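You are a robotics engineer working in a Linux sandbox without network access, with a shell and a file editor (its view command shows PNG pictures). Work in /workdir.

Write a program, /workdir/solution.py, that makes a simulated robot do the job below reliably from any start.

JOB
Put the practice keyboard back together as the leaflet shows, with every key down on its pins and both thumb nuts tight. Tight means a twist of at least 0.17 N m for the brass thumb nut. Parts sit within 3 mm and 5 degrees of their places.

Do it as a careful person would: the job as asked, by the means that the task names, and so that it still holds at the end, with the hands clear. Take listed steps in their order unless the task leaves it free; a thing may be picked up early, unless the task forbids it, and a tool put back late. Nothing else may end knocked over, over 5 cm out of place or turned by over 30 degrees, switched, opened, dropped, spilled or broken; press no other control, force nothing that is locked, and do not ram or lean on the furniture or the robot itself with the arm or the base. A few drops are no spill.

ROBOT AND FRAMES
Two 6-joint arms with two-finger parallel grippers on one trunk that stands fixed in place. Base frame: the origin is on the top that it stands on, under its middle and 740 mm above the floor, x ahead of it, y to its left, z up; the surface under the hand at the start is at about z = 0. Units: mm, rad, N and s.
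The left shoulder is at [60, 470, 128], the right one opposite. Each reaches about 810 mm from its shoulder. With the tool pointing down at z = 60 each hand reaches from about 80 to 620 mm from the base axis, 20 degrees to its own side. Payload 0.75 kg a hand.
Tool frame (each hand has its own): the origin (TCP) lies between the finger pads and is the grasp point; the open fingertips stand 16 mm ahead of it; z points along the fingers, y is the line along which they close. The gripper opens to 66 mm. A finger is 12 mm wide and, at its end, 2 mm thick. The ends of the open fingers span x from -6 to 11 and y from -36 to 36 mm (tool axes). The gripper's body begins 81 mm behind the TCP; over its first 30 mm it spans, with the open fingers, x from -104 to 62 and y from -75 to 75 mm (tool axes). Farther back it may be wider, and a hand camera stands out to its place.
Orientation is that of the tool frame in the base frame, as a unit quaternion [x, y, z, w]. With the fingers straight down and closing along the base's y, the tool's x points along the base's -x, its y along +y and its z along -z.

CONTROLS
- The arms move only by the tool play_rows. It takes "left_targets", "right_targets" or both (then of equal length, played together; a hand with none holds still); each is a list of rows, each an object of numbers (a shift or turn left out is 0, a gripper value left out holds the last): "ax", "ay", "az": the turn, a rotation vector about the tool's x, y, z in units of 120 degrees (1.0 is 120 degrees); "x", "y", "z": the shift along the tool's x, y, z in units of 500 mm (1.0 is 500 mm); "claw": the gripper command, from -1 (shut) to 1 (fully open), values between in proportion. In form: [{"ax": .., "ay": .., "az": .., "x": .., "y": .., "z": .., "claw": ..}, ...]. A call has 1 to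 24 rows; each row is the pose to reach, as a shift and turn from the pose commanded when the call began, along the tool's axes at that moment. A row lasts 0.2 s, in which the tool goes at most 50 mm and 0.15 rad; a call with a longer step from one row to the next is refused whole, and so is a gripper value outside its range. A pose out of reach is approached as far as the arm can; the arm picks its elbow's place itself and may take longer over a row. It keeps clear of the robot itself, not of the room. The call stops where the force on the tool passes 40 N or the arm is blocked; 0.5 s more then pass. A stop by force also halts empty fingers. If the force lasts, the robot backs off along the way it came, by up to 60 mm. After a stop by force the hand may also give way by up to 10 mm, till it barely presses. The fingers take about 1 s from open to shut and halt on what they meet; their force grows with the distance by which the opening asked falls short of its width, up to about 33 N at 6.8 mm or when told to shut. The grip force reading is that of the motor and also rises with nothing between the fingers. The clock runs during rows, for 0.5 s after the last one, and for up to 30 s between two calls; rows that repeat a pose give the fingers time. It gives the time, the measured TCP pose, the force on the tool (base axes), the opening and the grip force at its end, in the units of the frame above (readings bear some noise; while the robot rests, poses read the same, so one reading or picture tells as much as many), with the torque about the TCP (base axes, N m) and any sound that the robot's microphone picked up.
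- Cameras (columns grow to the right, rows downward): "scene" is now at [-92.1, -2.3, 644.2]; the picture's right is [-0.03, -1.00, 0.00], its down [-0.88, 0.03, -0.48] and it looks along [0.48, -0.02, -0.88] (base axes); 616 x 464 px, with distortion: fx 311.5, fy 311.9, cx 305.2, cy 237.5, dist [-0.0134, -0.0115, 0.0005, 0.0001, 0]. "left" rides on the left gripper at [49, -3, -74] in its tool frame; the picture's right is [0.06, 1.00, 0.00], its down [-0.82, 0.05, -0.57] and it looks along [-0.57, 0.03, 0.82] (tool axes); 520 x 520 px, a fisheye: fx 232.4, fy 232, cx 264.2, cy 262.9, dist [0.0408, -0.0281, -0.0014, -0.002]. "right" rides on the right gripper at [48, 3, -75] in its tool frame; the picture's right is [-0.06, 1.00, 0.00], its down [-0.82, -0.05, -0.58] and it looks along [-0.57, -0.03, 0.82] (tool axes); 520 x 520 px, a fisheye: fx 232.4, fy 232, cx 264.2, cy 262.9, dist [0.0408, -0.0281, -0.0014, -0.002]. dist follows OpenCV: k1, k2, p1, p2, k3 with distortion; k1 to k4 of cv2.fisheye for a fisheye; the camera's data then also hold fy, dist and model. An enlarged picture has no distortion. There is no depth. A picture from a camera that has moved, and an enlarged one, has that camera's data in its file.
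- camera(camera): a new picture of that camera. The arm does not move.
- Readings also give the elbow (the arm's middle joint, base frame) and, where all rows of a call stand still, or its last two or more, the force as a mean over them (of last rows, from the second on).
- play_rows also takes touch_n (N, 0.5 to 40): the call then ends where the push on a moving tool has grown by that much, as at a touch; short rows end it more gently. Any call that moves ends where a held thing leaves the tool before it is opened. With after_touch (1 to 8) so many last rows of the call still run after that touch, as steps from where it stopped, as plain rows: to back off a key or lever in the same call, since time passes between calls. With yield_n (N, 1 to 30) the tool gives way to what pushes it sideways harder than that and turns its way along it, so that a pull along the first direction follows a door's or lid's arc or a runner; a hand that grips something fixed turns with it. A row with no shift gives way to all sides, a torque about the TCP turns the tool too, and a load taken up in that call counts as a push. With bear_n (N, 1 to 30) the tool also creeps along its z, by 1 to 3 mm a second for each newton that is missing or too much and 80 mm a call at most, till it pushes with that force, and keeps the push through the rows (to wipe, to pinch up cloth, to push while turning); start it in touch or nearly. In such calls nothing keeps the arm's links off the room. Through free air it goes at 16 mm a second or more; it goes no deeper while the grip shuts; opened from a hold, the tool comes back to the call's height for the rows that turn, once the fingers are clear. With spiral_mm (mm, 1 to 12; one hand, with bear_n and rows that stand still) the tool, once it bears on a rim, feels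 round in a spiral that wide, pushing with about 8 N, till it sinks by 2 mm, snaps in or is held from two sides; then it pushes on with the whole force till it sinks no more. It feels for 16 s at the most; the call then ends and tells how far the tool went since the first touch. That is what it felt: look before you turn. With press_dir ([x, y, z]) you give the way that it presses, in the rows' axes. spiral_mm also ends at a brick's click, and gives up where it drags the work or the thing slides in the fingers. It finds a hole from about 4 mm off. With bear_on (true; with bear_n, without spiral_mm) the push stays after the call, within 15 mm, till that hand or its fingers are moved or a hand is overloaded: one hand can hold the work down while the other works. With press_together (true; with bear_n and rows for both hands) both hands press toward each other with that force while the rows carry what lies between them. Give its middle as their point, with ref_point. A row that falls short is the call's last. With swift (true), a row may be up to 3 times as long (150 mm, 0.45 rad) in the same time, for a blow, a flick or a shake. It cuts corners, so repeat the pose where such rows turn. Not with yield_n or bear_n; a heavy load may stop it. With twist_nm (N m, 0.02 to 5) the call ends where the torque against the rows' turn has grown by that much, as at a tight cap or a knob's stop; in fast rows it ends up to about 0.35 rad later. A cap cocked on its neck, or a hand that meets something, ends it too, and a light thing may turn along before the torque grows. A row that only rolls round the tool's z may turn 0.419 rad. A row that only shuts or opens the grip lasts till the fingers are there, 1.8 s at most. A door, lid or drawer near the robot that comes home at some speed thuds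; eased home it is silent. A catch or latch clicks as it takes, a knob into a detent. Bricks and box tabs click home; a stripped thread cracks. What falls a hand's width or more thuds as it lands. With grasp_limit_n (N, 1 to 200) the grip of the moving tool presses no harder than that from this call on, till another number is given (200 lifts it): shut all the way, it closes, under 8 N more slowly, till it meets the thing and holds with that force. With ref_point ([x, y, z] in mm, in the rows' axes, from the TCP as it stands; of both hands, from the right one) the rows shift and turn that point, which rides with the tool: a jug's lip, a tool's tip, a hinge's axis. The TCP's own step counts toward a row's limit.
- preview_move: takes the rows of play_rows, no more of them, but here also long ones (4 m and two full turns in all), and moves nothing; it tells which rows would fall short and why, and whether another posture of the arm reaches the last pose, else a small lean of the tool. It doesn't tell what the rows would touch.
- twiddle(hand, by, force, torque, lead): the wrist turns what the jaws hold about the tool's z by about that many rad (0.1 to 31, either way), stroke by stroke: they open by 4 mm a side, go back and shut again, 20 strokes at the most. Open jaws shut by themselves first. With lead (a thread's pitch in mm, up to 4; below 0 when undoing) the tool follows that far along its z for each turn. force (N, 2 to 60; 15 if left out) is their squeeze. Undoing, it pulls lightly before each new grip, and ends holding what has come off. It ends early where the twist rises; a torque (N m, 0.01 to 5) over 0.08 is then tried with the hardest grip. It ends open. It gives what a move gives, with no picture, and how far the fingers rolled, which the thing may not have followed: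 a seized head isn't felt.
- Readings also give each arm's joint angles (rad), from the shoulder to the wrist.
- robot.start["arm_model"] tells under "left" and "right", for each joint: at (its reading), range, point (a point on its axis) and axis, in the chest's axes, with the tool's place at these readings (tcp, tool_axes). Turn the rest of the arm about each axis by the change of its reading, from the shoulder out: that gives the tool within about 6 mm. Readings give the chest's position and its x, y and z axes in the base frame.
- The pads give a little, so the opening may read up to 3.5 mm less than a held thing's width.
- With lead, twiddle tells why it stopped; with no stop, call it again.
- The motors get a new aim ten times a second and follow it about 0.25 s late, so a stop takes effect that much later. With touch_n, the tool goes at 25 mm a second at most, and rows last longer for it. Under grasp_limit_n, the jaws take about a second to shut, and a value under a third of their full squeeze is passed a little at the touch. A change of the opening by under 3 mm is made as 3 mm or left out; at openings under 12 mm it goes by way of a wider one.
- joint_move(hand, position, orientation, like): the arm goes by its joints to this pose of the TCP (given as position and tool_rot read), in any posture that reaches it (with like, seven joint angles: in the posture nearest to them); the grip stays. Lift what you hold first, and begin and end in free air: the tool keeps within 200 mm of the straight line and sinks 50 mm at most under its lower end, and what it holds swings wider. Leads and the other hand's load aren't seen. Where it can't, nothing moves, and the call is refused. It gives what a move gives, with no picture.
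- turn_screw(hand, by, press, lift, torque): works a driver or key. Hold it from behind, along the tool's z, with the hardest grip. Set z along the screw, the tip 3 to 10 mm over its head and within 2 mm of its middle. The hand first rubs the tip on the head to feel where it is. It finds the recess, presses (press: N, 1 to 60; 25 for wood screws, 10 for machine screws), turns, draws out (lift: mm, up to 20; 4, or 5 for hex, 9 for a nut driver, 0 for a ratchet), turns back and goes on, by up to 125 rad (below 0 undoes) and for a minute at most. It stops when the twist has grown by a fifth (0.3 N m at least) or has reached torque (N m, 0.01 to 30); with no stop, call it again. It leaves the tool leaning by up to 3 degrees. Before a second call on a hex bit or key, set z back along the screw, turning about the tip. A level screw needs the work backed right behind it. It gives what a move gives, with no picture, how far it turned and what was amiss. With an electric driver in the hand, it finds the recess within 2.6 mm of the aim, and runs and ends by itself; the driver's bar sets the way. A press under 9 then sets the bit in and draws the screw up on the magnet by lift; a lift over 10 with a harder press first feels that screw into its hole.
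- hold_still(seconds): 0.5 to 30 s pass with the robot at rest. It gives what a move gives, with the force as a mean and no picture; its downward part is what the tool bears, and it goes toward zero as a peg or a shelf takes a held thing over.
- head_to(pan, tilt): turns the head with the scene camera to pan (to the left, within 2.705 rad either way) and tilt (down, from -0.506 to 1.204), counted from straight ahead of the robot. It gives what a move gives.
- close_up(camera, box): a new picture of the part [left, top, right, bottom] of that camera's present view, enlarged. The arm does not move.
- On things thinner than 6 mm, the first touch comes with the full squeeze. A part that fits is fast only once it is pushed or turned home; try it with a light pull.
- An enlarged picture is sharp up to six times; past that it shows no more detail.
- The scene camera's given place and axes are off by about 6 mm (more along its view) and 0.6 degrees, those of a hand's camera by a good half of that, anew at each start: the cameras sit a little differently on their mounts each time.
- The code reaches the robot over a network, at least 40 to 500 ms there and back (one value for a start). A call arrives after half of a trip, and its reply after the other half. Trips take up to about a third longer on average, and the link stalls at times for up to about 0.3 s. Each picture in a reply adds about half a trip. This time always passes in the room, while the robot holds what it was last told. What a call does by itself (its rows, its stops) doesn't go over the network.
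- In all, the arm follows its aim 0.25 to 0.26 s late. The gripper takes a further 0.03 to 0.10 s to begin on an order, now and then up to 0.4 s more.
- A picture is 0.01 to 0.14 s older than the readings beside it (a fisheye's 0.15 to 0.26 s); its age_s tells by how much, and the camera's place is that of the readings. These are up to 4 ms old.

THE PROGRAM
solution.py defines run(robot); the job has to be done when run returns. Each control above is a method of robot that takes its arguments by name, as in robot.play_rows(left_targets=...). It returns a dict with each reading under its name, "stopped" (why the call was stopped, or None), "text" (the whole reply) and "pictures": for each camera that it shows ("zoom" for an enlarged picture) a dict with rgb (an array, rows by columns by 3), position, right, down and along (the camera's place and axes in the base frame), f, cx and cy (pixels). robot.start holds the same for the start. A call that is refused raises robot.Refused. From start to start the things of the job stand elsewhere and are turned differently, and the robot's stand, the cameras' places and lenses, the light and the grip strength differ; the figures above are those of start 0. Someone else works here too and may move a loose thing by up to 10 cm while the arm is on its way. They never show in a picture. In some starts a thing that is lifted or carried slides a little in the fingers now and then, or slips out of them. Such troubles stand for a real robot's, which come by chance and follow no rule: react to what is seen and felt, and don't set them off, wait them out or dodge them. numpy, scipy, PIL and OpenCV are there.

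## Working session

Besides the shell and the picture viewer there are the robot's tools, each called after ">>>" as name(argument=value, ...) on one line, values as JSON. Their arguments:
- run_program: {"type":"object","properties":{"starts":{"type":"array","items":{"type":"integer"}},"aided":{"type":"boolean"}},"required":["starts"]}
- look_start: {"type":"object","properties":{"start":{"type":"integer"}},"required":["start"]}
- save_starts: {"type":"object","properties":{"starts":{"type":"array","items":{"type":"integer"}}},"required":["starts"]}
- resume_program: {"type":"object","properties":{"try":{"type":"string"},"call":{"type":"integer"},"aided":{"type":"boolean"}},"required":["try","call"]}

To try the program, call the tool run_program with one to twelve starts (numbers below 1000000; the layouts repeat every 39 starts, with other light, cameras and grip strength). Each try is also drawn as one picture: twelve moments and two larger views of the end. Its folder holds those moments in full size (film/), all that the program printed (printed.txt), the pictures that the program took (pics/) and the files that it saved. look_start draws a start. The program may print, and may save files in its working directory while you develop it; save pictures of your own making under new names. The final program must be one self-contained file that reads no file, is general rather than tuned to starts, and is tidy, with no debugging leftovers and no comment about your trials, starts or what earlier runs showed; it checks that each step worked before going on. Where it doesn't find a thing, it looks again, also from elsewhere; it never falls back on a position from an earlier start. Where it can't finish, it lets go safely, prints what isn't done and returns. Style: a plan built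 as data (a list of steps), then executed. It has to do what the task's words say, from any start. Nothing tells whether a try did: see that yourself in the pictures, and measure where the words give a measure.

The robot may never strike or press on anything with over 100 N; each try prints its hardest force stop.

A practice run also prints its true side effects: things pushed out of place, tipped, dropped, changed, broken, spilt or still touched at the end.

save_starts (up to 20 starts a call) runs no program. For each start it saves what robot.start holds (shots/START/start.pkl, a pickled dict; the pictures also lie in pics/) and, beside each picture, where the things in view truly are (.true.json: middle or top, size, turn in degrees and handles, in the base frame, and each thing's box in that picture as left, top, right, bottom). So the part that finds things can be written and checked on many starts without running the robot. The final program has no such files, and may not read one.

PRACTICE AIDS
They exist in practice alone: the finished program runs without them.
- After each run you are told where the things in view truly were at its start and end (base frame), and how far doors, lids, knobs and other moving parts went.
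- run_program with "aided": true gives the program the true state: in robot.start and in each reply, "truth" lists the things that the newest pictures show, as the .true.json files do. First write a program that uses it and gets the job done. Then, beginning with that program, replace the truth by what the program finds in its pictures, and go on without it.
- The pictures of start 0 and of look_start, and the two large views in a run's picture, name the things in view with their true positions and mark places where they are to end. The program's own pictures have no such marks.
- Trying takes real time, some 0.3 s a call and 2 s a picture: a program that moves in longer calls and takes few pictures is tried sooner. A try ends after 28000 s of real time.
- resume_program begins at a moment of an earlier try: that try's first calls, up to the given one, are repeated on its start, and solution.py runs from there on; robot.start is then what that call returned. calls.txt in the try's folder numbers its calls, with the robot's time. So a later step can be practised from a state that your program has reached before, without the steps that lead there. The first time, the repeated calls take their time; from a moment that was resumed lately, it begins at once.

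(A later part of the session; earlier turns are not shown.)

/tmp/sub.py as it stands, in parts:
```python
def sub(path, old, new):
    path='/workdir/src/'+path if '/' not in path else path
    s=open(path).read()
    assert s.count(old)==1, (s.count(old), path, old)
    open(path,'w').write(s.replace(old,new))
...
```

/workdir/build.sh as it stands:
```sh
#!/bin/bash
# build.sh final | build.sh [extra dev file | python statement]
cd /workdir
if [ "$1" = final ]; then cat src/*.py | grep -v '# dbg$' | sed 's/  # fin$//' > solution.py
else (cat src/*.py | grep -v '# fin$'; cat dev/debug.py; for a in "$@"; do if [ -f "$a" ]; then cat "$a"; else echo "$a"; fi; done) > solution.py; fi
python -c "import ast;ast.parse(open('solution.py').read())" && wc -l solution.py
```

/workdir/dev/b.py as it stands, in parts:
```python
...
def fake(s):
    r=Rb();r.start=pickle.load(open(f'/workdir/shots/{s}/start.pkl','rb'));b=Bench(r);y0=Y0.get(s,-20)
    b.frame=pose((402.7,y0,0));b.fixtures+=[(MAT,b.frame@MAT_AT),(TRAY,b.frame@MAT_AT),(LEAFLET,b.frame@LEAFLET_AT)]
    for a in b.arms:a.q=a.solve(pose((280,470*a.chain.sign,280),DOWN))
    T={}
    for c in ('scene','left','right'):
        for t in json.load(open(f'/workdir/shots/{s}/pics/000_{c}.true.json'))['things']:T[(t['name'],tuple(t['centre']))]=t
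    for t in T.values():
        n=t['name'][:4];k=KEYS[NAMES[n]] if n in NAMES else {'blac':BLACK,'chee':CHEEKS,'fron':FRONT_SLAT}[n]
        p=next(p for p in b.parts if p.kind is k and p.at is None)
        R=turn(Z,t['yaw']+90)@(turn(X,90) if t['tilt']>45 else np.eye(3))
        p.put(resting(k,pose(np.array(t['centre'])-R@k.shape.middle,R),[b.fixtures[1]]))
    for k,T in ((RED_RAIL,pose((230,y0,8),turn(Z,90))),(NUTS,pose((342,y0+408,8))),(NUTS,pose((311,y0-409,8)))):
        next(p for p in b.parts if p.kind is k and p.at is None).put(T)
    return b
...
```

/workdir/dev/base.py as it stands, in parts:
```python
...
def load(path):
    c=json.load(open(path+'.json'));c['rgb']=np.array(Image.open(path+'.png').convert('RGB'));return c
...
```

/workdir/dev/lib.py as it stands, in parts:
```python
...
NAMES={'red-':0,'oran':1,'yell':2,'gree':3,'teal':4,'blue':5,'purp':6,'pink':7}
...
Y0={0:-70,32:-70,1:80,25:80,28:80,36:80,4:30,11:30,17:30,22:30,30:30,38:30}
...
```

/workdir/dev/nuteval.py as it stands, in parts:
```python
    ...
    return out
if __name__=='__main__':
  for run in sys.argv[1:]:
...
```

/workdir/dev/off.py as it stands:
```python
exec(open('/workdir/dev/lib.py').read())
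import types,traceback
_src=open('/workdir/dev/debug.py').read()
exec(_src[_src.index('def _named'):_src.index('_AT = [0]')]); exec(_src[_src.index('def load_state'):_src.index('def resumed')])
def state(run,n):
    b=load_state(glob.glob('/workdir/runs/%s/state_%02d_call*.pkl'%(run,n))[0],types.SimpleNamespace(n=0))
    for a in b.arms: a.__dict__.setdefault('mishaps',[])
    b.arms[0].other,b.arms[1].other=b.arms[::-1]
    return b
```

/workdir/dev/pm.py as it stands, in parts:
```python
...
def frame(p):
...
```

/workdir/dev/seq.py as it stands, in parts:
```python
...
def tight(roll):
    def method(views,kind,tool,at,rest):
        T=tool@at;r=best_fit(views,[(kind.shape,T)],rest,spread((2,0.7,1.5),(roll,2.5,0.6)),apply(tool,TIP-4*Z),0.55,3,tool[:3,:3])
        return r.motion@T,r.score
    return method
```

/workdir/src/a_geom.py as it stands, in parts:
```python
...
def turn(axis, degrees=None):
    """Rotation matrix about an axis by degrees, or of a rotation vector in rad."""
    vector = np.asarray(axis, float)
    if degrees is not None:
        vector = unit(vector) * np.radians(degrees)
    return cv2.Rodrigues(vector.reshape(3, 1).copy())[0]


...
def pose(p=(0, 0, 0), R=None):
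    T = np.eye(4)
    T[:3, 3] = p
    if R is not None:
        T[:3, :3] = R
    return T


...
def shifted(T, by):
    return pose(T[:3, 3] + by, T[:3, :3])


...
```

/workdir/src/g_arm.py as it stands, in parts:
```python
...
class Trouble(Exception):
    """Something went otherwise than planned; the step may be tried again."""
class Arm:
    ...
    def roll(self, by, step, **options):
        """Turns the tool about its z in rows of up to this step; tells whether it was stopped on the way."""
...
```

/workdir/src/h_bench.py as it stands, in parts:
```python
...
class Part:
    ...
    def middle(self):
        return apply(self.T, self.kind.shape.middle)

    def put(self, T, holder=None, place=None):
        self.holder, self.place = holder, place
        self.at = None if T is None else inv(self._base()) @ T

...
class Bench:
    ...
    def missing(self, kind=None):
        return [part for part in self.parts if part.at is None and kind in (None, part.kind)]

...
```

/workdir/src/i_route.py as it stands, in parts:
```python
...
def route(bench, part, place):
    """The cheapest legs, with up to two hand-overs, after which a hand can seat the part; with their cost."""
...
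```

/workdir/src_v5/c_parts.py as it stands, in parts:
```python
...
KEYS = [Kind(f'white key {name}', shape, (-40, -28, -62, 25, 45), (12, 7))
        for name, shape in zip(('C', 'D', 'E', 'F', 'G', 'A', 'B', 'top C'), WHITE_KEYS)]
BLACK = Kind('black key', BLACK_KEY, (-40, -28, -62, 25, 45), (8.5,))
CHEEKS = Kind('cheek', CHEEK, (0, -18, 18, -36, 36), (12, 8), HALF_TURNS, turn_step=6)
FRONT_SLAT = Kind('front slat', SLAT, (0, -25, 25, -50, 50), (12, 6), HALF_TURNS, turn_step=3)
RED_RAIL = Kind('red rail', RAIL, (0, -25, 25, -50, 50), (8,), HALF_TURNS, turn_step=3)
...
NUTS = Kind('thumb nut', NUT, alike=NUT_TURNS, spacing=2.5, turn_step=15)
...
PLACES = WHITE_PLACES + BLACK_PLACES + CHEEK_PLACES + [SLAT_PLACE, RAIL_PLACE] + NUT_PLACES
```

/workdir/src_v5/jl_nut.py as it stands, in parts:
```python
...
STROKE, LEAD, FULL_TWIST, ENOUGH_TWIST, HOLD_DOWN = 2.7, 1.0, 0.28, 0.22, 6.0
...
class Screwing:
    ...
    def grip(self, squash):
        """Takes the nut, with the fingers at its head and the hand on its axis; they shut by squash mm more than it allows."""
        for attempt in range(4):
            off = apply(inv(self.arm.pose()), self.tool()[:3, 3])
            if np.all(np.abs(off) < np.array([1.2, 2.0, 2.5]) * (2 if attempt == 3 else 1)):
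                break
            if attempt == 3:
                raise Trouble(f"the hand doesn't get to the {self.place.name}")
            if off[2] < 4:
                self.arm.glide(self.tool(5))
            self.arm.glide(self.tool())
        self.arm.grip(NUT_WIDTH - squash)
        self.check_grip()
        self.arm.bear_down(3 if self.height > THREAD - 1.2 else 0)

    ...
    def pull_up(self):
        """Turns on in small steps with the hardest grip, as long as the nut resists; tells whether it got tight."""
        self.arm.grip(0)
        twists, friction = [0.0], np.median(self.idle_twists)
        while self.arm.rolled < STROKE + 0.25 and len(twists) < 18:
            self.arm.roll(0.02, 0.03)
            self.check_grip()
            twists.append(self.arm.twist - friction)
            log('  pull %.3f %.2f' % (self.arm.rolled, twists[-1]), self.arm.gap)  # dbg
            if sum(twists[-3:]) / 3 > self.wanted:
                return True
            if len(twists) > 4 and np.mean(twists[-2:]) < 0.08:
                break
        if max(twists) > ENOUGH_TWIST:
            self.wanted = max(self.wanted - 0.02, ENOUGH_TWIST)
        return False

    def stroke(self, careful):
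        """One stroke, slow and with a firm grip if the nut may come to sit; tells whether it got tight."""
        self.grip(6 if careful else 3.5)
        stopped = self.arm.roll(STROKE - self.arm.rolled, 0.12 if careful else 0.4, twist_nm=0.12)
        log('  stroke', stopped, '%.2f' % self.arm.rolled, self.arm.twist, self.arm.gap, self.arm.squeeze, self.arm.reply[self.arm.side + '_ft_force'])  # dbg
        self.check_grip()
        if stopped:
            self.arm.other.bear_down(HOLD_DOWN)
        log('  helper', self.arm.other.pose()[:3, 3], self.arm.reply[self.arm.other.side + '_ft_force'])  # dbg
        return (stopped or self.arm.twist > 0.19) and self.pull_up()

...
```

```bash
cd /workdir; cat src/c_parts.py src/cg_grip.py src/e_kin.py
```

```text
# --------------------------------------------------------------- the parts
# The frame's origin lies on the table under the middle of the balance pin row; its x runs from the
# key fronts to the key tails and its y toward the low notes.  A key's origin is the lower end of its
# balance hole, any other part's the middle of its underside; x runs along each part.

PITCH = 23.5
TAILS = ([PITCH + PITCH * 3 / 5 * (4.5 - i) for i in range(5)]
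         + [PITCH - PITCH * 4 / 7 * (i + 0.5) for i in range(7)] + [-3.5 * PITCH])
WHITE_NOTES, BLACK_NOTES = (0, 2, 4, 5, 7, 9, 11, 12), (1, 3, 6, 8, 10)
DOTS = ('red', 'orange', 'yellow', 'leaf', 'teal', 'blue', 'purple', 'pink')
MAT_TOP, BASE_TOP, KEY_SEAT, KEY_HEIGHT, PIN_TOP = 8.0, 27.3, 39.8, 20.0, 77.5
SIDE_Y, CHEEK_X, DOWEL_TOP, SLAT_X, SLOT_TOP = 106.8, -67.0, 56.0, -135.8, 43.5
STUD_X, POST_TOP, STUD_TOP, RAIL_HEIGHT = 29.7, 64.5, 89.0, 11.8
NUT_HEIGHT, NUT_HEAD, NUT_WIDTH, THREAD = 14.9, np.array([0, 0, 9.3]), 23.0, 6.0


def frame_shape():
    solids = [box((-145.4, 96.3), (-121.5, 121.5), (13.3, BASE_TOP), 'walnut', sharp=0.4),
              box((-135, 86), (-111, 111), (0, 13.3), 'pit', sharp=0),
              box((-124, -53.5), (-94.1, 94.1), (BASE_TOP, 31), 'felt'),
              box((-3.9, 6.1), (-94, 94), (BASE_TOP, KEY_SEAT - 0.4), 'wood'),
              box((70.1, 90.1), (-94, 94), (BASE_TOP, 39.3), 'green')]
    solids += [rod(0, y, 1.6, (KEY_SEAT, PIN_TOP - 1.5), 'steel', sharp=0.4) for y in TAILS]
    solids += [rod(-104, (3.5 - i) * PITCH, 1.6, (31, 45), 'steel', sharp=0.2) for i in range(8)]
    solids += [rod(-66, TAILS[note], 1.6, (31, 45), 'steel', sharp=0.2) for note in BLACK_NOTES]
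    for s in (1, -1):
        wall, end = sorted((97.4 * s, 111.5 * s)), sorted((106 * s, 111.5 * s))
        solids += [rod(STUD_X, s * SIDE_Y, 5.65, (BASE_TOP, POST_TOP), 'brass'),
                   rod(STUD_X, s * SIDE_Y, 2.75, (POST_TOP, STUD_TOP), 'brass'),
                   rod(CHEEK_X - 36, s * SIDE_Y, 3, (BASE_TOP, DOWEL_TOP - 2), 'dowel'),
                   rod(CHEEK_X + 36, s * SIDE_Y, 3, (BASE_TOP, DOWEL_TOP - 2), 'dowel'),
                   box((SLAT_X - 7.4, SLAT_X - 4.5), wall, (BASE_TOP, SLOT_TOP), 'brass', sharp=0.6),
                   box((SLAT_X + 4.5, SLAT_X + 7.4), wall, (BASE_TOP, SLOT_TOP), 'brass', sharp=0.6),
                   box((SLAT_X - 4.5, SLAT_X + 4.5), end, (BASE_TOP, SLOT_TOP), 'brass', sharp=0.6)]
    return Shape(solids)


def key_tail(half, start):
    return [box((start, 92), (-half, half), (0, KEY_HEIGHT), 'wood'),
            box((-3.05, 3.05), (-2.22, 2.22), (KEY_HEIGHT, KEY_HEIGHT + 0.02), 'hole', sharp=2),
            box((-3.05, 3.05), (-2.22, 2.22), (-0.02, 0), 'hole', sharp=2),
            box((62.3, 89.7), (-4.85, 4.85), (KEY_HEIGHT, 26.6), 'lead', sharp=0.25)]


def white_key_shape(index):
    note = WHITE_NOTES[index]
    head = (3.5 - index) * PITCH - TAILS[note]
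    half = ((PITCH if note == 12 else PITCH * 3 / 5 if note < 5 else PITCH * 4 / 7) - 1) / 2
    return Shape(key_tail(half, -10.1) + [
        box((-80, -10.1), (-half, half), (0, KEY_HEIGHT), 'ivory', 'wood'),
        box((-128, -80), (head - 11.25, head + 11.25), (0, KEY_HEIGHT), 'ivory', 'wood'),
        rod(-110.1, head, 8.35, (KEY_HEIGHT, KEY_HEIGHT + 0.05), DOTS[index], sharp=2)])


def black_key_shape():
    return Shape(key_tail(6.2, -12) + [
        box((-78, -12), (-6.2, 6.2), (0, 10.8), 'wood'),
        box((-78, -12), (-6.2, 6.2), (10.8, KEY_HEIGHT), 'ebony'),
        box((-78, -12), (-6.2, 6.2), (KEY_HEIGHT, 31.2), 'ebony', sharp=0.6, taper=((-71.3, -12.7), (-5.1, 5.1)))])


def bored(solids, holes, radius):
    """Solids with dark through holes at these x."""
    top = solids[0].corners[..., 2].max()
    return Shape(solids + [rod(x, 0, radius, z, 'pit', sharp=2) for x in holes for z in ((top, top + 0.02), (-0.02, 0))])


FRAME = frame_shape()
WHITE_KEYS = [white_key_shape(i) for i in range(8)]
BLACK_KEY = black_key_shape()
CHEEK = bored([box((-59, 59), (-11, 11), (0, 34), 'walnut')], (-36, 36), 3.45)
SLAT = Shape([box((-105, 105), (-4, 4), (0, 26), 'walnut')])
RAIL = bored([box((-118.2, 118.2), (-9, 9), (0, RAIL_HEIGHT), 'crimson')], (-SIDE_Y, SIDE_Y), 3.4)
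MAT = Shape([box((-172, 172), (-429.5, 429.5), (0, MAT_TOP), 'mat', 'wood')])
TRAY = Shape([box((x, x + 2), (-111, 111), (MAT_TOP, 13), 'wood', sharp=0) for x in (-161, -146)])
LEAFLET = Shape([box((0, 170), (-211, 211), (0, 268), 'paper', sharp=0, taper=((149, 160), (-211, 211)))])
NUT = bored([rod(0, 0, 11.73, (3.8, NUT_HEIGHT), 'brass'), rod(0, 0, 7.1, (0, 3.8), 'brass')], (0,), 2.95)


class Kind:
    """One sort of part: its model, where and how deep the fingers may take it, and the turns that leave it alike."""

    def __init__(self, name, shape, stations=(), depths=(), alike=(), spacing=6, turn_step=4):
        self.name, self.shape, self.stations, self.depths, self.turn_step = name, shape, stations, depths, turn_step
        self.round = shape.round[0]
        self.alike = [pose(shape.middle, R) @ pose(-shape.middle) for R in (np.eye(3), *alike)]
        self.patches, self.skin = shape.patches(spacing), shape.skin(spacing)
        names, counts = np.unique(self.patches[2], return_counts=True)
        self.paints = names[counts > 0.08 * counts.sum()]


HALF_TURNS = [turn(axis, 180) for axis in (Z, X, Y)]
NUT_TURNS = [turn(Z, a) for a in range(30, 360, 30)]
KEY_FRAME = Kind('key frame', FRAME, spacing=12, turn_step=6)
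KEYS = [Kind(f'white key {name}', shape, (-40, -28, -62, 25, 45), (12, 7))
        for name, shape in zip(('C', 'D', 'E', 'F', 'G', 'A', 'B', 'top C'), WHITE_KEYS)]
BLACK = Kind('black key', BLACK_KEY, (-40, -28, -62, 25, 45), (8.5,))
CHEEKS = Kind('cheek', CHEEK, (0, -18, 18, -36, 36), (12, 8), HALF_TURNS, turn_step=6)
FRONT_SLAT = Kind('front slat', SLAT, (0, -25, 25, -50, 50), (12, 6), HALF_TURNS, turn_step=3)
RED_RAIL = Kind('red rail', RAIL, (0, -25, 25, -50, 50), (8,), HALF_TURNS, turn_step=3)
BARS = (CHEEKS, FRONT_SLAT, RED_RAIL)
NUTS = Kind('thumb nut', NUT, alike=NUT_TURNS, spacing=2.5, turn_step=15)

# Where a part belongs in the frame; the points of its underside that meet its pins, dowels, slots or studs, and how
# high above its place they do so; how far off it may then be, in mm, and how hard it may be pushed, in N.  A nut's
# place is where its thread begins.
Place = namedtuple('Place', 'name kind pose guides entry play press')


def key_place(kind, note, name=None):
    guides = np.outer((0, -66 if note in BLACK_NOTES else -104), X)
    return Place(name or kind.name, kind, pose((0, TAILS[note], KEY_SEAT)), guides, PIN_TOP - KEY_SEAT, 0.9, 1.5)


WHITE_PLACES = [key_place(kind, note) for kind, note in zip(KEYS, WHITE_NOTES)]
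BLACK_PLACES = [key_place(BLACK, note, f'black key {name} sharp') for note, name in zip(BLACK_NOTES, 'CDFGA')]
SIDES = (('left', SIDE_Y), ('right', -SIDE_Y))
CHEEK_PLACES = [Place(f'{side} cheek', CHEEKS, pose((CHEEK_X, y, BASE_TOP)), np.outer((-36, 36), X), DOWEL_TOP - BASE_TOP, 0.6, 4)
                for side, y in SIDES]
SLAT_PLACE = Place('front slat', FRONT_SLAT, pose((SLAT_X, 0, BASE_TOP), turn(Z, 90)), np.outer((-102, 102), X),
                   SLOT_TOP - BASE_TOP, 0.7, 3)
RAIL_PLACE = Place('red rail', RED_RAIL, pose((STUD_X, 0, POST_TOP), turn(Z, 90)), np.outer((-SIDE_Y, SIDE_Y), X),
                   STUD_TOP - POST_TOP, 0.8, 3)
NUT_PLACES = [Place(f'{side} thumb nut', NUTS, pose((STUD_X, y, POST_TOP + RAIL_HEIGHT + THREAD)), np.zeros((1, 3)),
                    STUD_TOP - POST_TOP - RAIL_HEIGHT - THREAD, 0.5, 3) for side, y in SIDES]
PLACES = WHITE_PLACES + BLACK_PLACES + CHEEK_PLACES + [SLAT_PLACE, RAIL_PLACE] + NUT_PLACES


# -------------------------------------------------------------- the gripper
# In the tool frame.  A finger's origin lies on the tool's axis when the fingers are shut.

TIP, PINCH = np.array([2.5, 0.0, 16.0]), np.array([2.5, 0.0, 12.0])
OPEN = 66.0


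def finger_shape(s):
    tip, mid, root = (((x0, x1), (s * y0, s * y1)) for x0, x1, y0, y1 in
                      ((-3, 8, 0.5, 2.6), (-22, 17.7, 5, 24), (-31, 28, 6, 31)))
    return Shape([box(*mid, (-34, 16), 'robot', taper=tip),
                  box(*root, (-52, -34), 'robot', sharp=0, taper=mid),
                  box(*root, (-84, -52), 'robot', sharp=0)])


FINGERS = {s: finger_shape(s) for s in (1, -1)}
PALM = Shape([box((-32, 32), (-76, 76), (-112, -81), 'robot', sharp=0),
              box((-106, -30), (-26, 26), (-142, -88), 'robot', sharp=0),
              box((-32, 32), (-32, 32), (-215, -112), 'robot', sharp=0)])
LENS = Shape([box((30, 64), (-13, 13), (-102, -74), 'robot', sharp=0)])
FINGER_SKIN = {s: np.vstack([shape.skin(12), shape.skin(3)[shape.skin(3)[:, 2] > -6]]) for s, shape in FINGERS.items()}
PALM_SKIN = np.vstack([PALM.skin(20), LENS.skin(13)])


def stand_shape(spare):
    """The robot's trunk and its shoulders, these grown by spare mm."""
    return Shape([rod(0, 0, 53, (0, 30), 'robot', sharp=0),
                  box((-36, 36), (-36, 36), (30, 400), 'robot', sharp=0, taper=((-110, -40), (-30, 30)))]
                 + [rod(60, y, radius + spare, (0, top + spare), 'robot', sharp=0)
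                    for y in (470, -470) for radius, top in ((108, 25), (72, 170))])


STAND, KEEP_OUT = stand_shape(0), stand_shape(20)


def gripper(T, gap):
    """The bodies of a gripper at the pose T."""
    return [(FINGERS[s], T @ pose(s * gap / 2 * Y)) for s in (1, -1)] + [(PALM, T), (LENS, T)]


def gripper_skin(gap):
    return np.vstack([FINGER_SKIN[s] + s * gap / 2 * Y for s in (1, -1)] + [PALM_SKIN])


OPEN_SKIN, FOREARM_RADIUS = gripper_skin(OPEN), 30.0


def clearance(points, bodies, far=25.0):
    """Least distance, up to far, from these points to the bodies and the table."""
    low, high = points.min(0) - far, points.max(0) + far
    least = min(far, points[:, 2].min())
    for shape, T in bodies:
        corners = apply(T, shape.corners)
        if np.all(corners.min(0) < high) and np.all(corners.max(0) > low):
            least = min(least, shape.distance(apply(inv(T), points), far).min())
    return least


# -------------------------------------------------------------- kinematics

JOINTS = [0, 1, 3, 4, 5, 6]
DOWN = np.diag([-1.0, 1.0, -1.0])


def about_y(angle):
    c, s = np.cos(angle), np.sin(angle)
    return np.array([[c, 0, s], [0, 1, 0], [-s, 0, c]])


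def about_z(angle):
    c, s = np.cos(angle), np.sin(angle)
    return np.array([[c, -s, 0], [s, c, 0], [0, 0, 1]])


class Chain:
    """Kinematics of one arm as its motors read it: waist, shoulder, elbow, forearm roll, wrist and roll."""

    def __init__(self, start, side):
        model = start['arm_model'][side]
        points, at = np.array(model['point'])[JOINTS], np.array(model['at'])[JOINTS]
        self.side, self.sign = side, 1 if side == 'left' else -1
        self.range = np.array(model['range'])[JOINTS]
        self.shoulder = points[1] + start['chest position']
        self.upper, self.fore, self.hand = np.linalg.norm(np.diff([*points[[1, 2, 4]], model['tcp']], axis=0), axis=1)
        rise = points[2] - points[1]
        self.crook = np.arctan2(rise @ about_z(-self.sign * at[0])[:, 0], rise[2]) - at[1]

    def forward(self, q):
        """The tool's pose, and the points and axes of the joints."""
        waist = about_z(-self.sign * q[0])
        elbow = self.shoulder + self.upper * (waist @ about_y(q[1] + self.crook))[:, 2]
        fore = waist @ about_y(q[1] + q[2]) @ about_z(-self.sign * q[3])
        wrist = elbow + self.fore * fore[:, 2]
        R = fore @ about_y(q[4]) @ about_z(-self.sign * q[5])
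        points = np.array([self.shoulder, self.shoulder, elbow, wrist, wrist, wrist])
        axes = np.array([-self.sign * Z, waist[:, 1], waist[:, 1], -self.sign * fore[:, 2], fore[:, 1], -self.sign * R[:, 2]])
        return pose(wrist + self.hand * R[:, 2], R), points, axes

    def pose(self, q):
        return self.forward(q)[0]

    def jacobian(self, q):
        T, points, axes = self.forward(q)
        return T, np.vstack([np.cross(axes, T[:3, 3] - points).T, axes.T])

    def solve(self, T, near=None):
        """Joint angles for a tool pose with the elbow up and the wrist bent down, or None beyond reach."""
        to_wrist = T[:3, 3] - self.hand * T[:3, 2] - self.shoulder
        span = np.linalg.norm(to_wrist)
        cos = (span ** 2 - self.upper ** 2 - self.fore ** 2) / (2 * self.upper * self.fore)
        if abs(cos) > 1:
            return None
        bend, swing = np.arccos(cos), np.arctan2(to_wrist[1], to_wrist[0])
        lean = np.arccos(to_wrist[2] / span) - np.arctan2(self.fore * np.sin(bend), self.upper + self.fore * cos)
        W = (about_z(swing) @ about_y(lean + bend)).T @ T[:3, :3]
        q = np.array([-self.sign * swing, lean - self.crook, bend + self.crook, -self.sign * np.arctan2(W[1, 2], W[0, 2]),
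                      np.arccos(np.clip(W[2, 2], -1, 1)), -self.sign * np.arctan2(W[2, 1], -W[2, 0])])
        if near is not None:
            q[[3, 5]] += 2 * np.pi * np.rint((near - q)[[3, 5]] / (2 * np.pi))
        return q

    def room(self, q):
        """How far in rad the joints are from a limit, a straight elbow or a straight wrist."""
        if q is None:
            return -1.0
        return min(np.min(q - self.range[:, 0]), np.min(self.range[:, 1] - q), q[2] - self.crook, q[4] - 0.15)

    def leeway(self, q):
        """How far in mm the hand and the forearm are from where the robot keeps them off its own body."""
        T, points, _ = self.forward(q)
        forearm = KEEP_OUT.distance(np.linspace(points[2], points[3], 10), 2 * FOREARM_RADIUS)
        return min(KEEP_OUT.distance(apply(T, OPEN_SKIN)).min(), forearm.min() - FOREARM_RADIUS)

    def angles(self, reply):
        """Joint angles from a reading, sharpened by the finer reading of the tool's place."""
        q = np.array(reply[self.side + '_joint angles'])[JOINTS]
        T, J = self.jacobian(q)
        seen = pose(reply[self.side + '_position'], Rotation.from_quat(reply[self.side + '_tool_rot']).as_matrix())
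        weight = np.r_[[1 / 0.1] * 3, [1 / 0.0007] * 3]
        A = np.vstack([J * weight[:, None], np.eye(6) / 0.0004])
        return q + np.linalg.lstsq(A, np.r_[step_between(T, seen) * weight, np.zeros(6)], rcond=None)[0]
```

```bash
cd /workdir; grep -c "pull 2.9" runs/0*/log.txt | grep -v ":0"; python - <<'P'
import pickle,glob,numpy as np
s=pickle.load(open(sorted(glob.glob('shots/*/start.pkl'))[0],'rb'))
print(np.array(s['arm_model']['left']['range']))
P
for r in $(grep -l "pull 2.9" runs/0*/log.txt); do echo $r; grep -A8 "pull 2.9[46]" $r | grep -v "\[k" | cut -c1-150 | tail -8; done
```

```text
runs/028_start0/log.txt:3
runs/028_start1/log.txt:3
runs/029_start74/log.txt:3
runs/033_start186/log.txt:4
[[-3.05433  3.05433]
 [-1.81514  1.22173]
 [ 0.       0.     ]
 [ 0.03491  3.10669]
 [-3.05433  3.05433]
 [-1.8326   2.19911]
 [-3.05433  3.05433]]
runs/028_start0/log.txt
1428   pull 2.940 0.32 20.0
1434   grip right 34.0 34.1 0.0 None
1435   grip right 66.0 66.0 0.1 None
1436   glide right None [-0.15 -0.59  0.1  -0.13  0.03  0.02] [-0. -0.  0. -2.  2. -0.] F [0.9, -0.3, -2.6]
1437   frame 0.51 0.51 686 [-2.55 -3.21  0.64 -0.52 -0.34 -1.54]
1438   frame 0.76 0.77 700 [-0.03  1.32  0.22  0.34  0.85 -0.2 ]
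1438   sight thumb nut 0.63 86 [ 0.58  0.05 -0.89 -0.01  0.07 -0.  ]
runs/028_start1/log.txt
1631   pull 2.940 -0.04 22.1
1637   grip right 34.0 34.0 0.1 None
1647   frame 0.38 0.36 468 [ 1.76  5.76  0.64  0.96 -0.2   3.34]
1650   frame 0.74 0.73 700 [ 1.64  4.44  0.2  -0.57  0.31 -0.74]
1650   sight thumb nut 0.27 71 [ 0.18 -0.03 -0.22 -0.08  0.01 -0.  ]
1650 TROUBLE tightening the right thumb nut Trouble('the right thumb nut is not made out on its stud') 
1655   glide right None [ 0.79  0.64  1.2   0.32 -0.07  0.19] [ -1.   4. -12.   3.   3.  -4.] F [-8.1, -6.6, -2.2]
runs/029_start74/log.txt
runs/033_start186/log.txt
4648   pull 2.940 0.28 20.8
4651   pull 2.960 0.28 20.8
4659   grip left 34.0 34.0 0.0 None
4674 register failed 0.16
4675   frame 0.67 0.32 110 [ 9.96 -9.09  0.47 -0.08  0.13 -6.18]
4682   frame 0.70 0.72 408 [-3.47  1.85 -1.18  0.49 -0.14 -2.01]
4682   sight thumb nut 0.67 47 [-0.05  0.14 -0.09 -0.   -0.02  0.  ]
```

```bash
cd /workdir; python - <<'P'
exec(open('/tmp/sub.py').read())
f='src/jl_nut.py'
sub(f,"""            if attempt == 3:
                raise Trouble(f"the hand doesn't get to""","""            if attempt == 3 or np.linalg.norm(off[:2]) > 7:
                raise Trouble(f"the hand doesn't get to""")
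sub(f,"while self.arm.rolled < STROKE + 0.25 and len(twists) < 18:","while self.arm.rolled < STROKE + 0.05 and len(twists) < 20:")
sub(f,'''        """One stroke, slow and with a firm grip if the nut may come to sit; tells whether it got tight."""''','''        """One stroke, slow, firm and shorter if the nut may come to sit; tells whether it got tight."""''')
sub(f,"stopped = self.arm.roll(STROKE - self.arm.rolled, 0.12 if careful else 0.4, twist_nm=0.12)","stopped = self.arm.roll(STROKE - 0.35 * careful - self.arm.rolled, 0.12 if careful else 0.4, twist_nm=0.12)")
P
cat /tmp/sub.py; cat dev/lib.py; ls shots | tr '\n' ' '
```

```text
def sub(path, old, new):
    path='/workdir/src/'+path if '/' not in path else path
    s=open(path).read()
    assert s.count(old)==1, (s.count(old), path, old)
    open(path,'w').write(s.replace(old,new))
def between(path, a, b, new):
    path='/workdir/src/'+path
    s=open(path).read();i=s.index(a);j=s.index(b,i) if b else len(s)
    open(path,'w').write(s[:i]+new+s[j:])
import glob,pickle,json,sys,time
for _f in sorted(glob.glob('/workdir/src/*.py')): exec(compile(open(_f).read(),_f,'exec'))
from PIL import Image
def log(*a):print(*a)
def keep(*a,**k):pass
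np.set_printoptions(precision=2,suppress=True,linewidth=200)
def loadpic(path):
    path=path[:-4] if path.endswith('.png') else path
    c=json.load(open(path+'.json'));c['rgb']=np.array(Image.open(path+'.png').convert('RGB'));return c
def overlay(view,world,bodies=None,scale=2,gain=1.0,colour=(0,255,255),box=None):
    im=np.clip(cv2.resize(view.rgb,None,fx=scale,fy=scale,interpolation=cv2.INTER_CUBIC).astype(float)*gain,0,255).astype(np.uint8)
    bodies=[i for i in range(len(world)) if world[i][0].owner is not None] if bodies is None else bodies
    if len(bodies):
        e=Edges(view,[world[i] for i in bodies]+[w for i,w in enumerate(world) if i not in bodies]+view.grippers,len(bodies),pitch=3,limit=6000)
        for p in e.pixels:
            u,v=np.rint((p+.5)*scale-.5).astype(int);im[v,u]=colour
            if scale>=3: im[v:v+2,u:u+2]=colour
    if box is not None: im=im[int(box[1]*scale):int(box[3]*scale),int(box[0]*scale):int(box[2]*scale)]
    return im
def sheet(ims,cols,out='/workdir/pics/tmp.png',scale=1):
    h=max(i.shape[0] for i in ims);w=max(i.shape[1] for i in ims);rows=-(-len(ims)//cols)
    M=np.zeros((h*rows,w*cols,3),np.uint8)
    for k,i in enumerate(ims):M[k//cols*h:k//cols*h+i.shape[0],k%cols*w:k%cols*w+i.shape[1]]=i
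    if scale!=1:M=cv2.resize(M,None,fx=scale,fy=scale,interpolation=cv2.INTER_AREA)
    Image.fromarray(M).save(out)
MAT0=Shape([box((-161,161),(-428,428),(0,8),'mat','wood',sharp=0)])
NAMES={'red-':0,'oran':1,'yell':2,'gree':3,'teal':4,'blue':5,'purp':6,'pink':7}
def truth_world(truth,y0):
    W=[(FRAME,pose((402.7,y0,0))),(MAT0,pose((331,y0,0)))]
    for t in truth:
        n=t['name'][:4]
        if t['tilt']>0: continue
        sh=WHITE_KEYS[NAMES[n]] if n in NAMES else {'blac':BLACK_KEY,'chee':CHEEK,'fron':SLAT}[n]
        R=turn(Z,t['yaw']+{'chee':90,'fron':0}.get(n,90))
        W.append((sh,pose(np.array(t['centre'])-R@sh.middle,R)))
        W[-1][1][2,3]=t['foot_top_z'][0]
    return W
def darkmask(view):
    g=cv2.GaussianBlur(view.rgb,(0,0),1.5).astype(float);d=((g.max(2)<62)&(g.max(2)-g.min(2)<22)).astype(np.uint8)
    d=cv2.morphologyEx(d,cv2.MORPH_OPEN,np.ones((3,3)))
    n,l=cv2.connectedComponents(d);m=l==l[505,260];m[:215]=0
    return cv2.dilate(m.astype(np.uint8),np.ones((11,11)))>0
def render(view,world,step=1):
    w,h=view.size;uv=np.stack(np.meshgrid(np.arange(0,w,step),np.arange(0,h,step)),-1)
    r=view.rays(uv.reshape(-1,2));c=np.concatenate([trace(world,view.T[:3,3],r[i:i+20000])[3] for i in range(0,len(r),20000)])
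    return (np.exp(c)-14).reshape(uv.shape[0],uv.shape[1],3).clip(0,255).astype(np.uint8)
def refine(items,shape,sig_pose,sig_face=1.0,reach=3,cam=False):
    """items: (views, world, body indices sharing one motion[, masks]); returns offsets of the faces of shape"""
    nf=len(shape.solids)*6;H=np.eye(nf)/sig_face**2;g=np.zeros(nf)
    for views,world,B in items:
        Js=[];Ks=[];os_=[];ws=[]
        for v in views:
            e=Edges(v,world+v.grippers,len(B),pitch=3,limit=3000)
            if not len(e):continue
            off,bel=e.match(reach);K=np.zeros((len(e),nf))
            for i in range(len(e)):
                sh,T=world[e.body[i]]
                if sh is not shape:continue
                s=e.sample[i];o=sh.owner[s];ed=sh.edge[s]
                sl=e.slope[i]@T[:3,:3]
                if ed<12:
                    ax=ed//4;sb,sc=divmod(ed%4,2);fa,fb=2*((ax+1)%3)+sb,2*((ax+2)%3)+sc
                    N=np.linalg.inv(np.array([sh.normals[o,fa],sh.normals[o,fb],sh.along[s]]))
                    K[i,6*o+fa]=sl@N[:,0];K[i,6*o+fb]=sl@N[:,1]
                else:
                    r=unit((apply(inv(T),e.points[i])-sh.centre[o])*[1,1,0]);K[i,6*o]=sl@r;K[i,6*o+1]=sl[0];K[i,6*o+2]=sl[1]
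                    if ed<14:K[i,6*o+4+ed-12]=sl[2]*(2*(ed-12)-1)
            Js.append(e.jacobian(world[B[0]][1][:3,3]));Ks.append(K);os_.append(off);ws.append(bel/(1+(off/1.5)**2)/np.hypot(.45,.12/e.scale)**2/6)
        if not Js:continue
        J,K,o,w=np.vstack(Js),np.vstack(Ks),np.concatenate(os_),np.concatenate(ws)
        A=np.linalg.inv(J.T@(J*w[:,None])+np.diag(sig_pose**-2.));C=K.T@(J*w[:,None])
        H+=K.T@(K*w[:,None])-C@A@C.T;g+=K.T@(w*o)-C@A@(J.T@(w*o))
    x=np.linalg.solve(H,g);sd=np.sqrt(np.diag(np.linalg.inv(H)))
    for i,s in enumerate(shape.solids):
        c=s.corners;lo,hi=c.reshape(8,3).min(0),c.reshape(8,3).max(0);d=x[6*i:6*i+6];u=sd[6*i:6*i+6]
        if s.round:print(i,s.top,'rod x %.2f y %.2f r %.2f z %.2f %.2f'%(shape.centre[i,0]+d[1],shape.centre[i,1]+d[2],shape.radius[i]+d[0],lo[2]-d[4],hi[2]+d[5]),'d',d[[1,2,0,4,5]],'sd',u[[1,2,0,4,5]])
        else:print(i,s.top,np.c_[lo-d[::2],hi+d[1::2]].ravel(),'d',d,'sd',u)
    return x
def mosaic0(tiles,f=900.):
    vs=[View(t) for t in tiles];span=np.array([[(-.5-v.c)/v.f,(v.size-.5-v.c)/v.f] for v in vs]).reshape(-1,2)
    c=-span.min(0)*f;size=tuple((np.ptp(span,axis=0)*f).astype(int));rgb=np.zeros((size[1],size[0],3),np.uint8)
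    for v in vs:
        M=np.c_[np.diag(f/v.f),c-v.c*f/v.f]
        cv2.warpAffine(v.rgb,M,size,rgb,cv2.INTER_LINEAR,cv2.BORDER_TRANSPARENT)
    return View(dict(tiles[0],rgb=rgb,f=f,cx=c[0],cy=c[1]))
Y0={0:-70,32:-70,1:80,25:80,28:80,36:80,4:30,11:30,17:30,22:30,30:30,38:30}
def kept(run,n):
    f=glob.glob(f'/workdir/runs/{run}/k{n:03d}_*.pkl')[0];d,W,G=pickle.load(open(f,'rb'));rgb=cv2.imdecode(d.pop('png'),1)
    v=View(dict(right=X,down=Y,along=Z,position=X,f=1,cx=0,cy=0,rgb=rgb));v.__dict__.update(d)
    v.grippers=[(eval(s),T) for s,T in G];return v,[(eval(s),T) for s,T in W]
0 1 10 11 12 13 14 15 16 17 18 19 2 20 21 22 23 24 25 26 27 28 29 3 30 31 32 33 34 35 36 37 38 4 5 6 7 8 9 
```

```bash
cd /workdir; ls dev; ls shots/19/pics; python - <<'P'
import json
t=json.load(open('shots/19/pics/000_scene.true.json'))
print(type(t)); 
for x in (t if isinstance(t,list) else t.get('things',t)): print({k:v for k,v in x.items() if k!='box'})
P
ls runs; cat listodd.py
```

```text
b.py
ba.py
ba2.py
ba3.py
ba4.py
base.py
c.py
cal1.py
cal2.py
crop.py
crop2.py
d.py
debug.py
drop.py
e1.py
e2.py
e3.py
ends.py
found.py
grid.py
lib.py
nuteval.py
nutpics.py
off.py
pm.py
prev.py
seq.py
t1.py
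tv.py
x0.py
x1.py
x10.py
x2.py
x3.py
x4.py
x5.py
x6.py
x7.py
x8.py
x9.py
000_left.json
000_left.png
000_left.true.json
000_right.json
000_right.png
000_right.true.json
000_scene.json
000_scene.png
000_scene.true.json
<class 'dict'>
{'name': 'red-dot piano key', 'centre': [431.0, 242.0, 22.0], 'size': [22.0, 220.0, 27.0], 'yaw': 180.0, 'tilt': 0, 'foot_top_z': [8.0, 35.0]}
{'name': 'orange-dot piano key', 'centre': [485.0, -282.0, 22.0], 'size': [22.0, 220.0, 27.0], 'yaw': 0.0, 'tilt': 0, 'foot_top_z': [8.0, 35.0]}
{'name': 'yellow-dot piano key', 'centre': [327.0, -282.0, 22.0], 'size': [22.0, 220.0, 27.0], 'yaw': 0.0, 'tilt': 0, 'foot_top_z': [8.0, 35.0]}
{'name': 'green-dot piano key', 'centre': [480.0, 242.0, 22.0], 'size': [22.0, 220.0, 27.0], 'yaw': 180.0, 'tilt': 0, 'foot_top_z': [8.0, 35.0]}
{'name': 'teal-dot piano key', 'centre': [336.0, 242.0, 22.0], 'size': [22.0, 220.0, 27.0], 'yaw': 180.0, 'tilt': 0, 'foot_top_z': [8.0, 35.0]}
{'name': 'blue-dot piano key', 'centre': [379.0, -282.0, 22.0], 'size': [22.0, 220.0, 27.0], 'yaw': 0.0, 'tilt': 0, 'foot_top_z': [8.0, 35.0]}
{'name': 'purple-dot piano key', 'centre': [392.0, 242.0, 22.0], 'size': [22.0, 220.0, 27.0], 'yaw': 180.0, 'tilt': 0, 'foot_top_z': [8.0, 35.0]}
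{'name': 'pink-dot piano key', 'centre': [433.0, -282.0, 22.0], 'size': [22.0, 220.0, 27.0], 'yaw': 0.0, 'tilt': 0, 'foot_top_z': [8.0, 35.0]}
{'name': 'black piano key', 'centre': [290.0, 217.0, 24.0], 'size': [12.0, 170.0, 31.0], 'yaw': 180.0, 'tilt': 0, 'foot_top_z': [8.0, 39.0]}
{'name': 'black piano key', 'centre': [247.0, 217.0, 24.0], 'size': [12.0, 170.0, 31.0], 'yaw': 180.0, 'tilt': 0, 'foot_top_z': [8.0, 39.0]}
{'name': 'black piano key', 'centre': [132.0, 224.0, 21.0], 'size': [12.0, 170.0, 31.0], 'yaw': 44.0, 'tilt': 5, 'foot_top_z': [0.0, 42.0]}
{'name': 'black piano key', 'centre': [282.0, -257.0, 24.0], 'size': [12.0, 170.0, 31.0], 'yaw': 0.0, 'tilt': 0, 'foot_top_z': [8.0, 39.0]}
{'name': 'black piano key', 'centre': [237.0, -257.0, 24.0], 'size': [12.0, 170.0, 31.0], 'yaw': 0.0, 'tilt': 0, 'foot_top_z': [8.0, 39.0]}
{'name': 'cheek block', 'centre': [465.0, 398.0, 25.0], 'size': [22.0, 118.0, 34.0], 'yaw': 82.0, 'tilt': 0, 'foot_top_z': [8.0, 42.0]}
{'name': 'cheek block', 'centre': [548.0, -405.0, 11.0], 'size': [22.0, 118.0, 34.0], 'yaw': 171.0, 'tilt': 90, 'foot_top_z': [0.0, 22.0]}
{'name': 'front slat', 'centre': [185.0, -20.0, 21.0], 'size': [210.0, 8.0, 26.0], 'yaw': -90.0, 'tilt': 0, 'foot_top_z': [8.0, 34.0]}
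002_start1
004_start1
005_start1
006_start1
007_start1
008_start1
009_start1
010_start1
011_start1
012_start1
013_start12
013_start35
014_start35
015_start0
015_start17
015_start2
015_start26
015_start28
015_start8
016_start12
017_start12
018_start12
019_start12
019_start35
019_start6
020_start1
020_start12
020_start35
021_start35
022_start35
023_start35
024_start35
025_start35
026_start35
027_start35
028_start0
028_start1
028_start17
028_start35
029_start39
029_start40
029_start56
029_start74
030_start41
030_start43
030_start78
030_start79
031_start43
032_start124
032_start126
032_start128
032_start131
032_start135
032_start141
032_start149
032_start153
033_start159
033_start166
033_start175
033_start176
033_start178
033_start181
033_start186
033_start194
034_start166
import json,pickle,collections
import numpy as np
nom={'red':(431,262),'ora':(485,-262),'yel':(327,-262),'gre':(480,262),'tea':(336,262),'blu':(379,-262),'pur':(392,262),'pin':(433,-262)}
noms=[(290,237),(247,237),(204,237),(282,-237),(237,-237),(425,408),(425,-408),(185,0)]+list(nom.values())
for s in range(39):
    T={}
    for c in ('scene','left','right'):
        for t in json.load(open(f'shots/{s}/pics/000_{c}.true.json'))['things']:
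            T[(t['name'],tuple(t['centre']))]=t
    ys=[t['centre'][1]-nom[t['name'][:3]][1] for t in T.values() if t['name'][:3] in nom]
    y0=np.median(ys)
    xs=[t['centre'][0]-nom[t['name'][:3]][0] for t in T.values() if t['name'][:3] in nom]
    x0=np.median(xs)
    out=[]
    for t in T.values():
        p=(t['centre'][0]-x0,t['centre'][1]-y0)
        if min(np.hypot(p[0]-a,p[1]-b) for a,b in noms)>2 or t['tilt']!=0:
            out.append(f"{t['name'][:6]}{[int(v) for v in t['centre']]} yaw{t['yaw']:.0f} tilt{t['tilt']}")
    print(s,len(T),x0,y0,' | '.join(out))
```

```bash
cd /workdir; cat > dev/routes.py <<'P'
exec(open('/workdir/dev/off.py').read())
def layout(s):
    b=state('033_start176',4); y0=Y0.get(s,-20); dy=y0-b.frame[1,3]
    b.frame=shifted(b.frame,dy*Y); b.fixtures=b.fixtures[:1]+[(sh,shifted(T,dy*Y)) for sh,T in b.fixtures[1:]]
    T={}
    for c in ('scene','left','right'):
        for t in json.load(open(f'/workdir/shots/{s}/pics/000_{c}.true.json'))['things']: T[(t['name'],tuple(t['centre']))]=t
    for p in b.parts:
        p.at=shifted(p.at,dy*Y) if p.kind in (NUTS,RED_RAIL) else None
    for t in T.values():
        n=t['name'][:4]
        kind=KEYS[NAMES[n]] if n in NAMES else {'blac':BLACK,'chee':CHEEKS,'fron':FRONT_SLAT}.get(n)
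        if kind is None: continue
        R=turn(Z,t['yaw']+{'fron':0}.get(n,90))
        if t['tilt']>60: R=R@turn(X,90)
        P=pose(np.array(t['centre'])-R@kind.shape.middle,R)
        if 0<t['tilt']<60: P=shifted(P,3*Z)
        b.missing(kind)[0].put(P)
    return b
if __name__=='__main__':
  for s in map(int,sys.argv[1:]):
    b=layout(s); out=[]; t0=time.time()
    for place in PLACES:
        loose=[p for p in b.parts if p.kind is place.kind and p.at is not None and not p.place]
        if not loose: out.append('--'); continue
        cost,legs,part=min(((*route(b,p,place),p) for p in loose),key=first)
        out.append('%.0f%s'%(cost,'h'*(len(legs)-1))+(str(part.middle.round()) if cost>12 else ''))
        part.put(b.frame@place.pose,place=place)
    print(s,' '.join(out),'%.0fs'%(time.time()-t0),flush=True)
P
(python dev/routes.py $(seq 0 19) > /tmp/ra.txt 2>&1 &) ; timeout 560 python dev/routes.py $(seq 20 38) > /tmp/rb.txt 2>&1; cat /tmp/ra.txt /tmp/rb.txt
```

```text
0 0 9h 0 6 11h 0 11h 3 1 1 1 6 12h 3 3 5 1 1 0 14s
1 0 11h 11h 3 0 2 0 3 1 1 1 2 2 14h[ 425. -328.   25.] 12h[516. 539.  11.] 5 1 0 0 13s
2 0 1 1 4 2 0 11h 3 1 1 1 1 3 3 3 14h[126. -53.   4.] 2 0 0 9s
3 0 1 1 4 2 0 11h 3 1 1 1 1 9 3 3 5 2 0 0 8s
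4 0 11h 2 3 0 0 2 3 1 1 1 1 1 14h[ 425. -378.   25.] 12h[517. 484.  11.] 5 2 0 0 12s
5 0 1 1 4 2 0 11h 3 1 1 1 1 7 3 3 5 2 0 0 8s
6 0 1 1 4 2 0 11h 3 1 1 1 1 11 3 3 5 2 0 0 8s
7 0 1 1 4 2 0 11h 3 1 1 1 1 7 7 12h[500. 440.  11.] 5 2 0 0 9s
8 0 1 1 4 2 0 11h 3 1 1 1 1 7 3 3 5 2 0 0 8s
9 0 1 1 4 2 0 11h 3 1 1 1 1 7 3 3 5 2 0 0 8s
10 0 1 1 4 2 0 11h 3 1 1 1 1 12h 7 12h[523. 439.  11.] 6 2 0 0 9s
11 0 11h 2 3 0 0 2 3 1 1 1 1 1 3 3 5 2 0 0 9s
12 0 1 1 4 2 0 11h 3 1 1 1 1 7 3 3 5 2 0 0 8s
13 0 1 1 4 2 0 11h 3 1 1 1 1 12h 3 3 5 2 0 0 8s
14 0 1 1 4 2 0 11h 3 1 1 1 1 7 7 12h[494. 448.  11.] 5 2 0 0 9s
15 0 1 1 4 2 0 11h 3 1 1 1 1 3 3 3 5 2 0 0 8s
16 0 1 1 4 2 0 11h 3 1 1 1 1 9 3 3 5 2 0 0 8s
17 0 11h 2 3 0 0 2 3 1 1 1 1 1 3 3 5 2 0 0 10s
20 0 1 1 4 2 0 11h 3 1 1 1 1 7 7 12h[544. 321.  11.] 5 2 0 0 15s
21 0 1 1 4 2 0 11h 3 1 1 1 1 7 3 3 6 2 0 0 7s
22 0 11h 2 3 0 0 2 3 1 1 1 1 1 3 3 5 2 0 0 9s
23 0 1 1 4 2 0 11h 3 1 1 1 1 7 3 3 5 2 0 0 8s
24 0 1 1 4 2 0 11h 3 1 1 1 1 7 8 12h[463. 444.  11.] 5 2 0 0 9s
25 0 11h 11h 3 0 2 0 3 1 1 1 2 2 3 3 5 1 0 0 9s
26 0 1 1 4 2 0 11h 3 1 1 1 1 7 7 12h[547. 376.  11.] 5 2 0 0 9s
27 0 1 1 4 2 0 11h 3 1 1 1 1 7 3 3 5 2 0 0 8s
28 0 11h 11h 3 0 2 0 3 1 1 1 2 2 3 3 5 1 0 0 9s
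29 0 1 1 4 2 0 11h 3 1 1 1 1 6 3 3 5 2 0 0 8s
30 0 11h 2 3 0 0 2 3 1 1 2 1 12h 3 3 5 2 0 0 9s
31 0 1 1 4 2 0 11h 3 1 1 1 1 12h 3 3 5 2 0 0 8s
32 0 0 0 6 11h 0 11h 3 1 1 1 5 12h 3 3 5 1 1 0 9s
33 0 1 1 4 2 0 11h 3 1 1 1 1 7 3 3 5 2 0 0 8s
34 0 1 1 4 2 0 11h 3 1 1 1 1 7 3 3 5 2 0 0 8s
35 0 1 1 4 2 0 11h 3 1 1 1 1 7 3 3 5 2 0 0 8s
36 0 11h 11h 3 0 2 0 3 1 1 1 2 2 3 3 5 1 0 0 10s
37 0 1 1 4 2 0 11h 3 1 1 1 1 3 3 3 5 2 0 0 8s
38 3 11h 2 3 0 0 2 3 1 1 1 1 1 3 3 5 2 0 0 10s
```

```bash
cd /workdir; sleep 5; tail -2 /tmp/ra.txt; cp -r src src_v6; ./build.sh
```

```text
18 0 1 1 4 2 0 11h 3 1 1 1 1 5 3 3 5 2 0 0 9s
19 0 1 1 4 2 0 11h 3 1 1 1 1 6 3 22hh[ 548. -405.   11.] 5 2 0 0 13s
2413 solution.py
```

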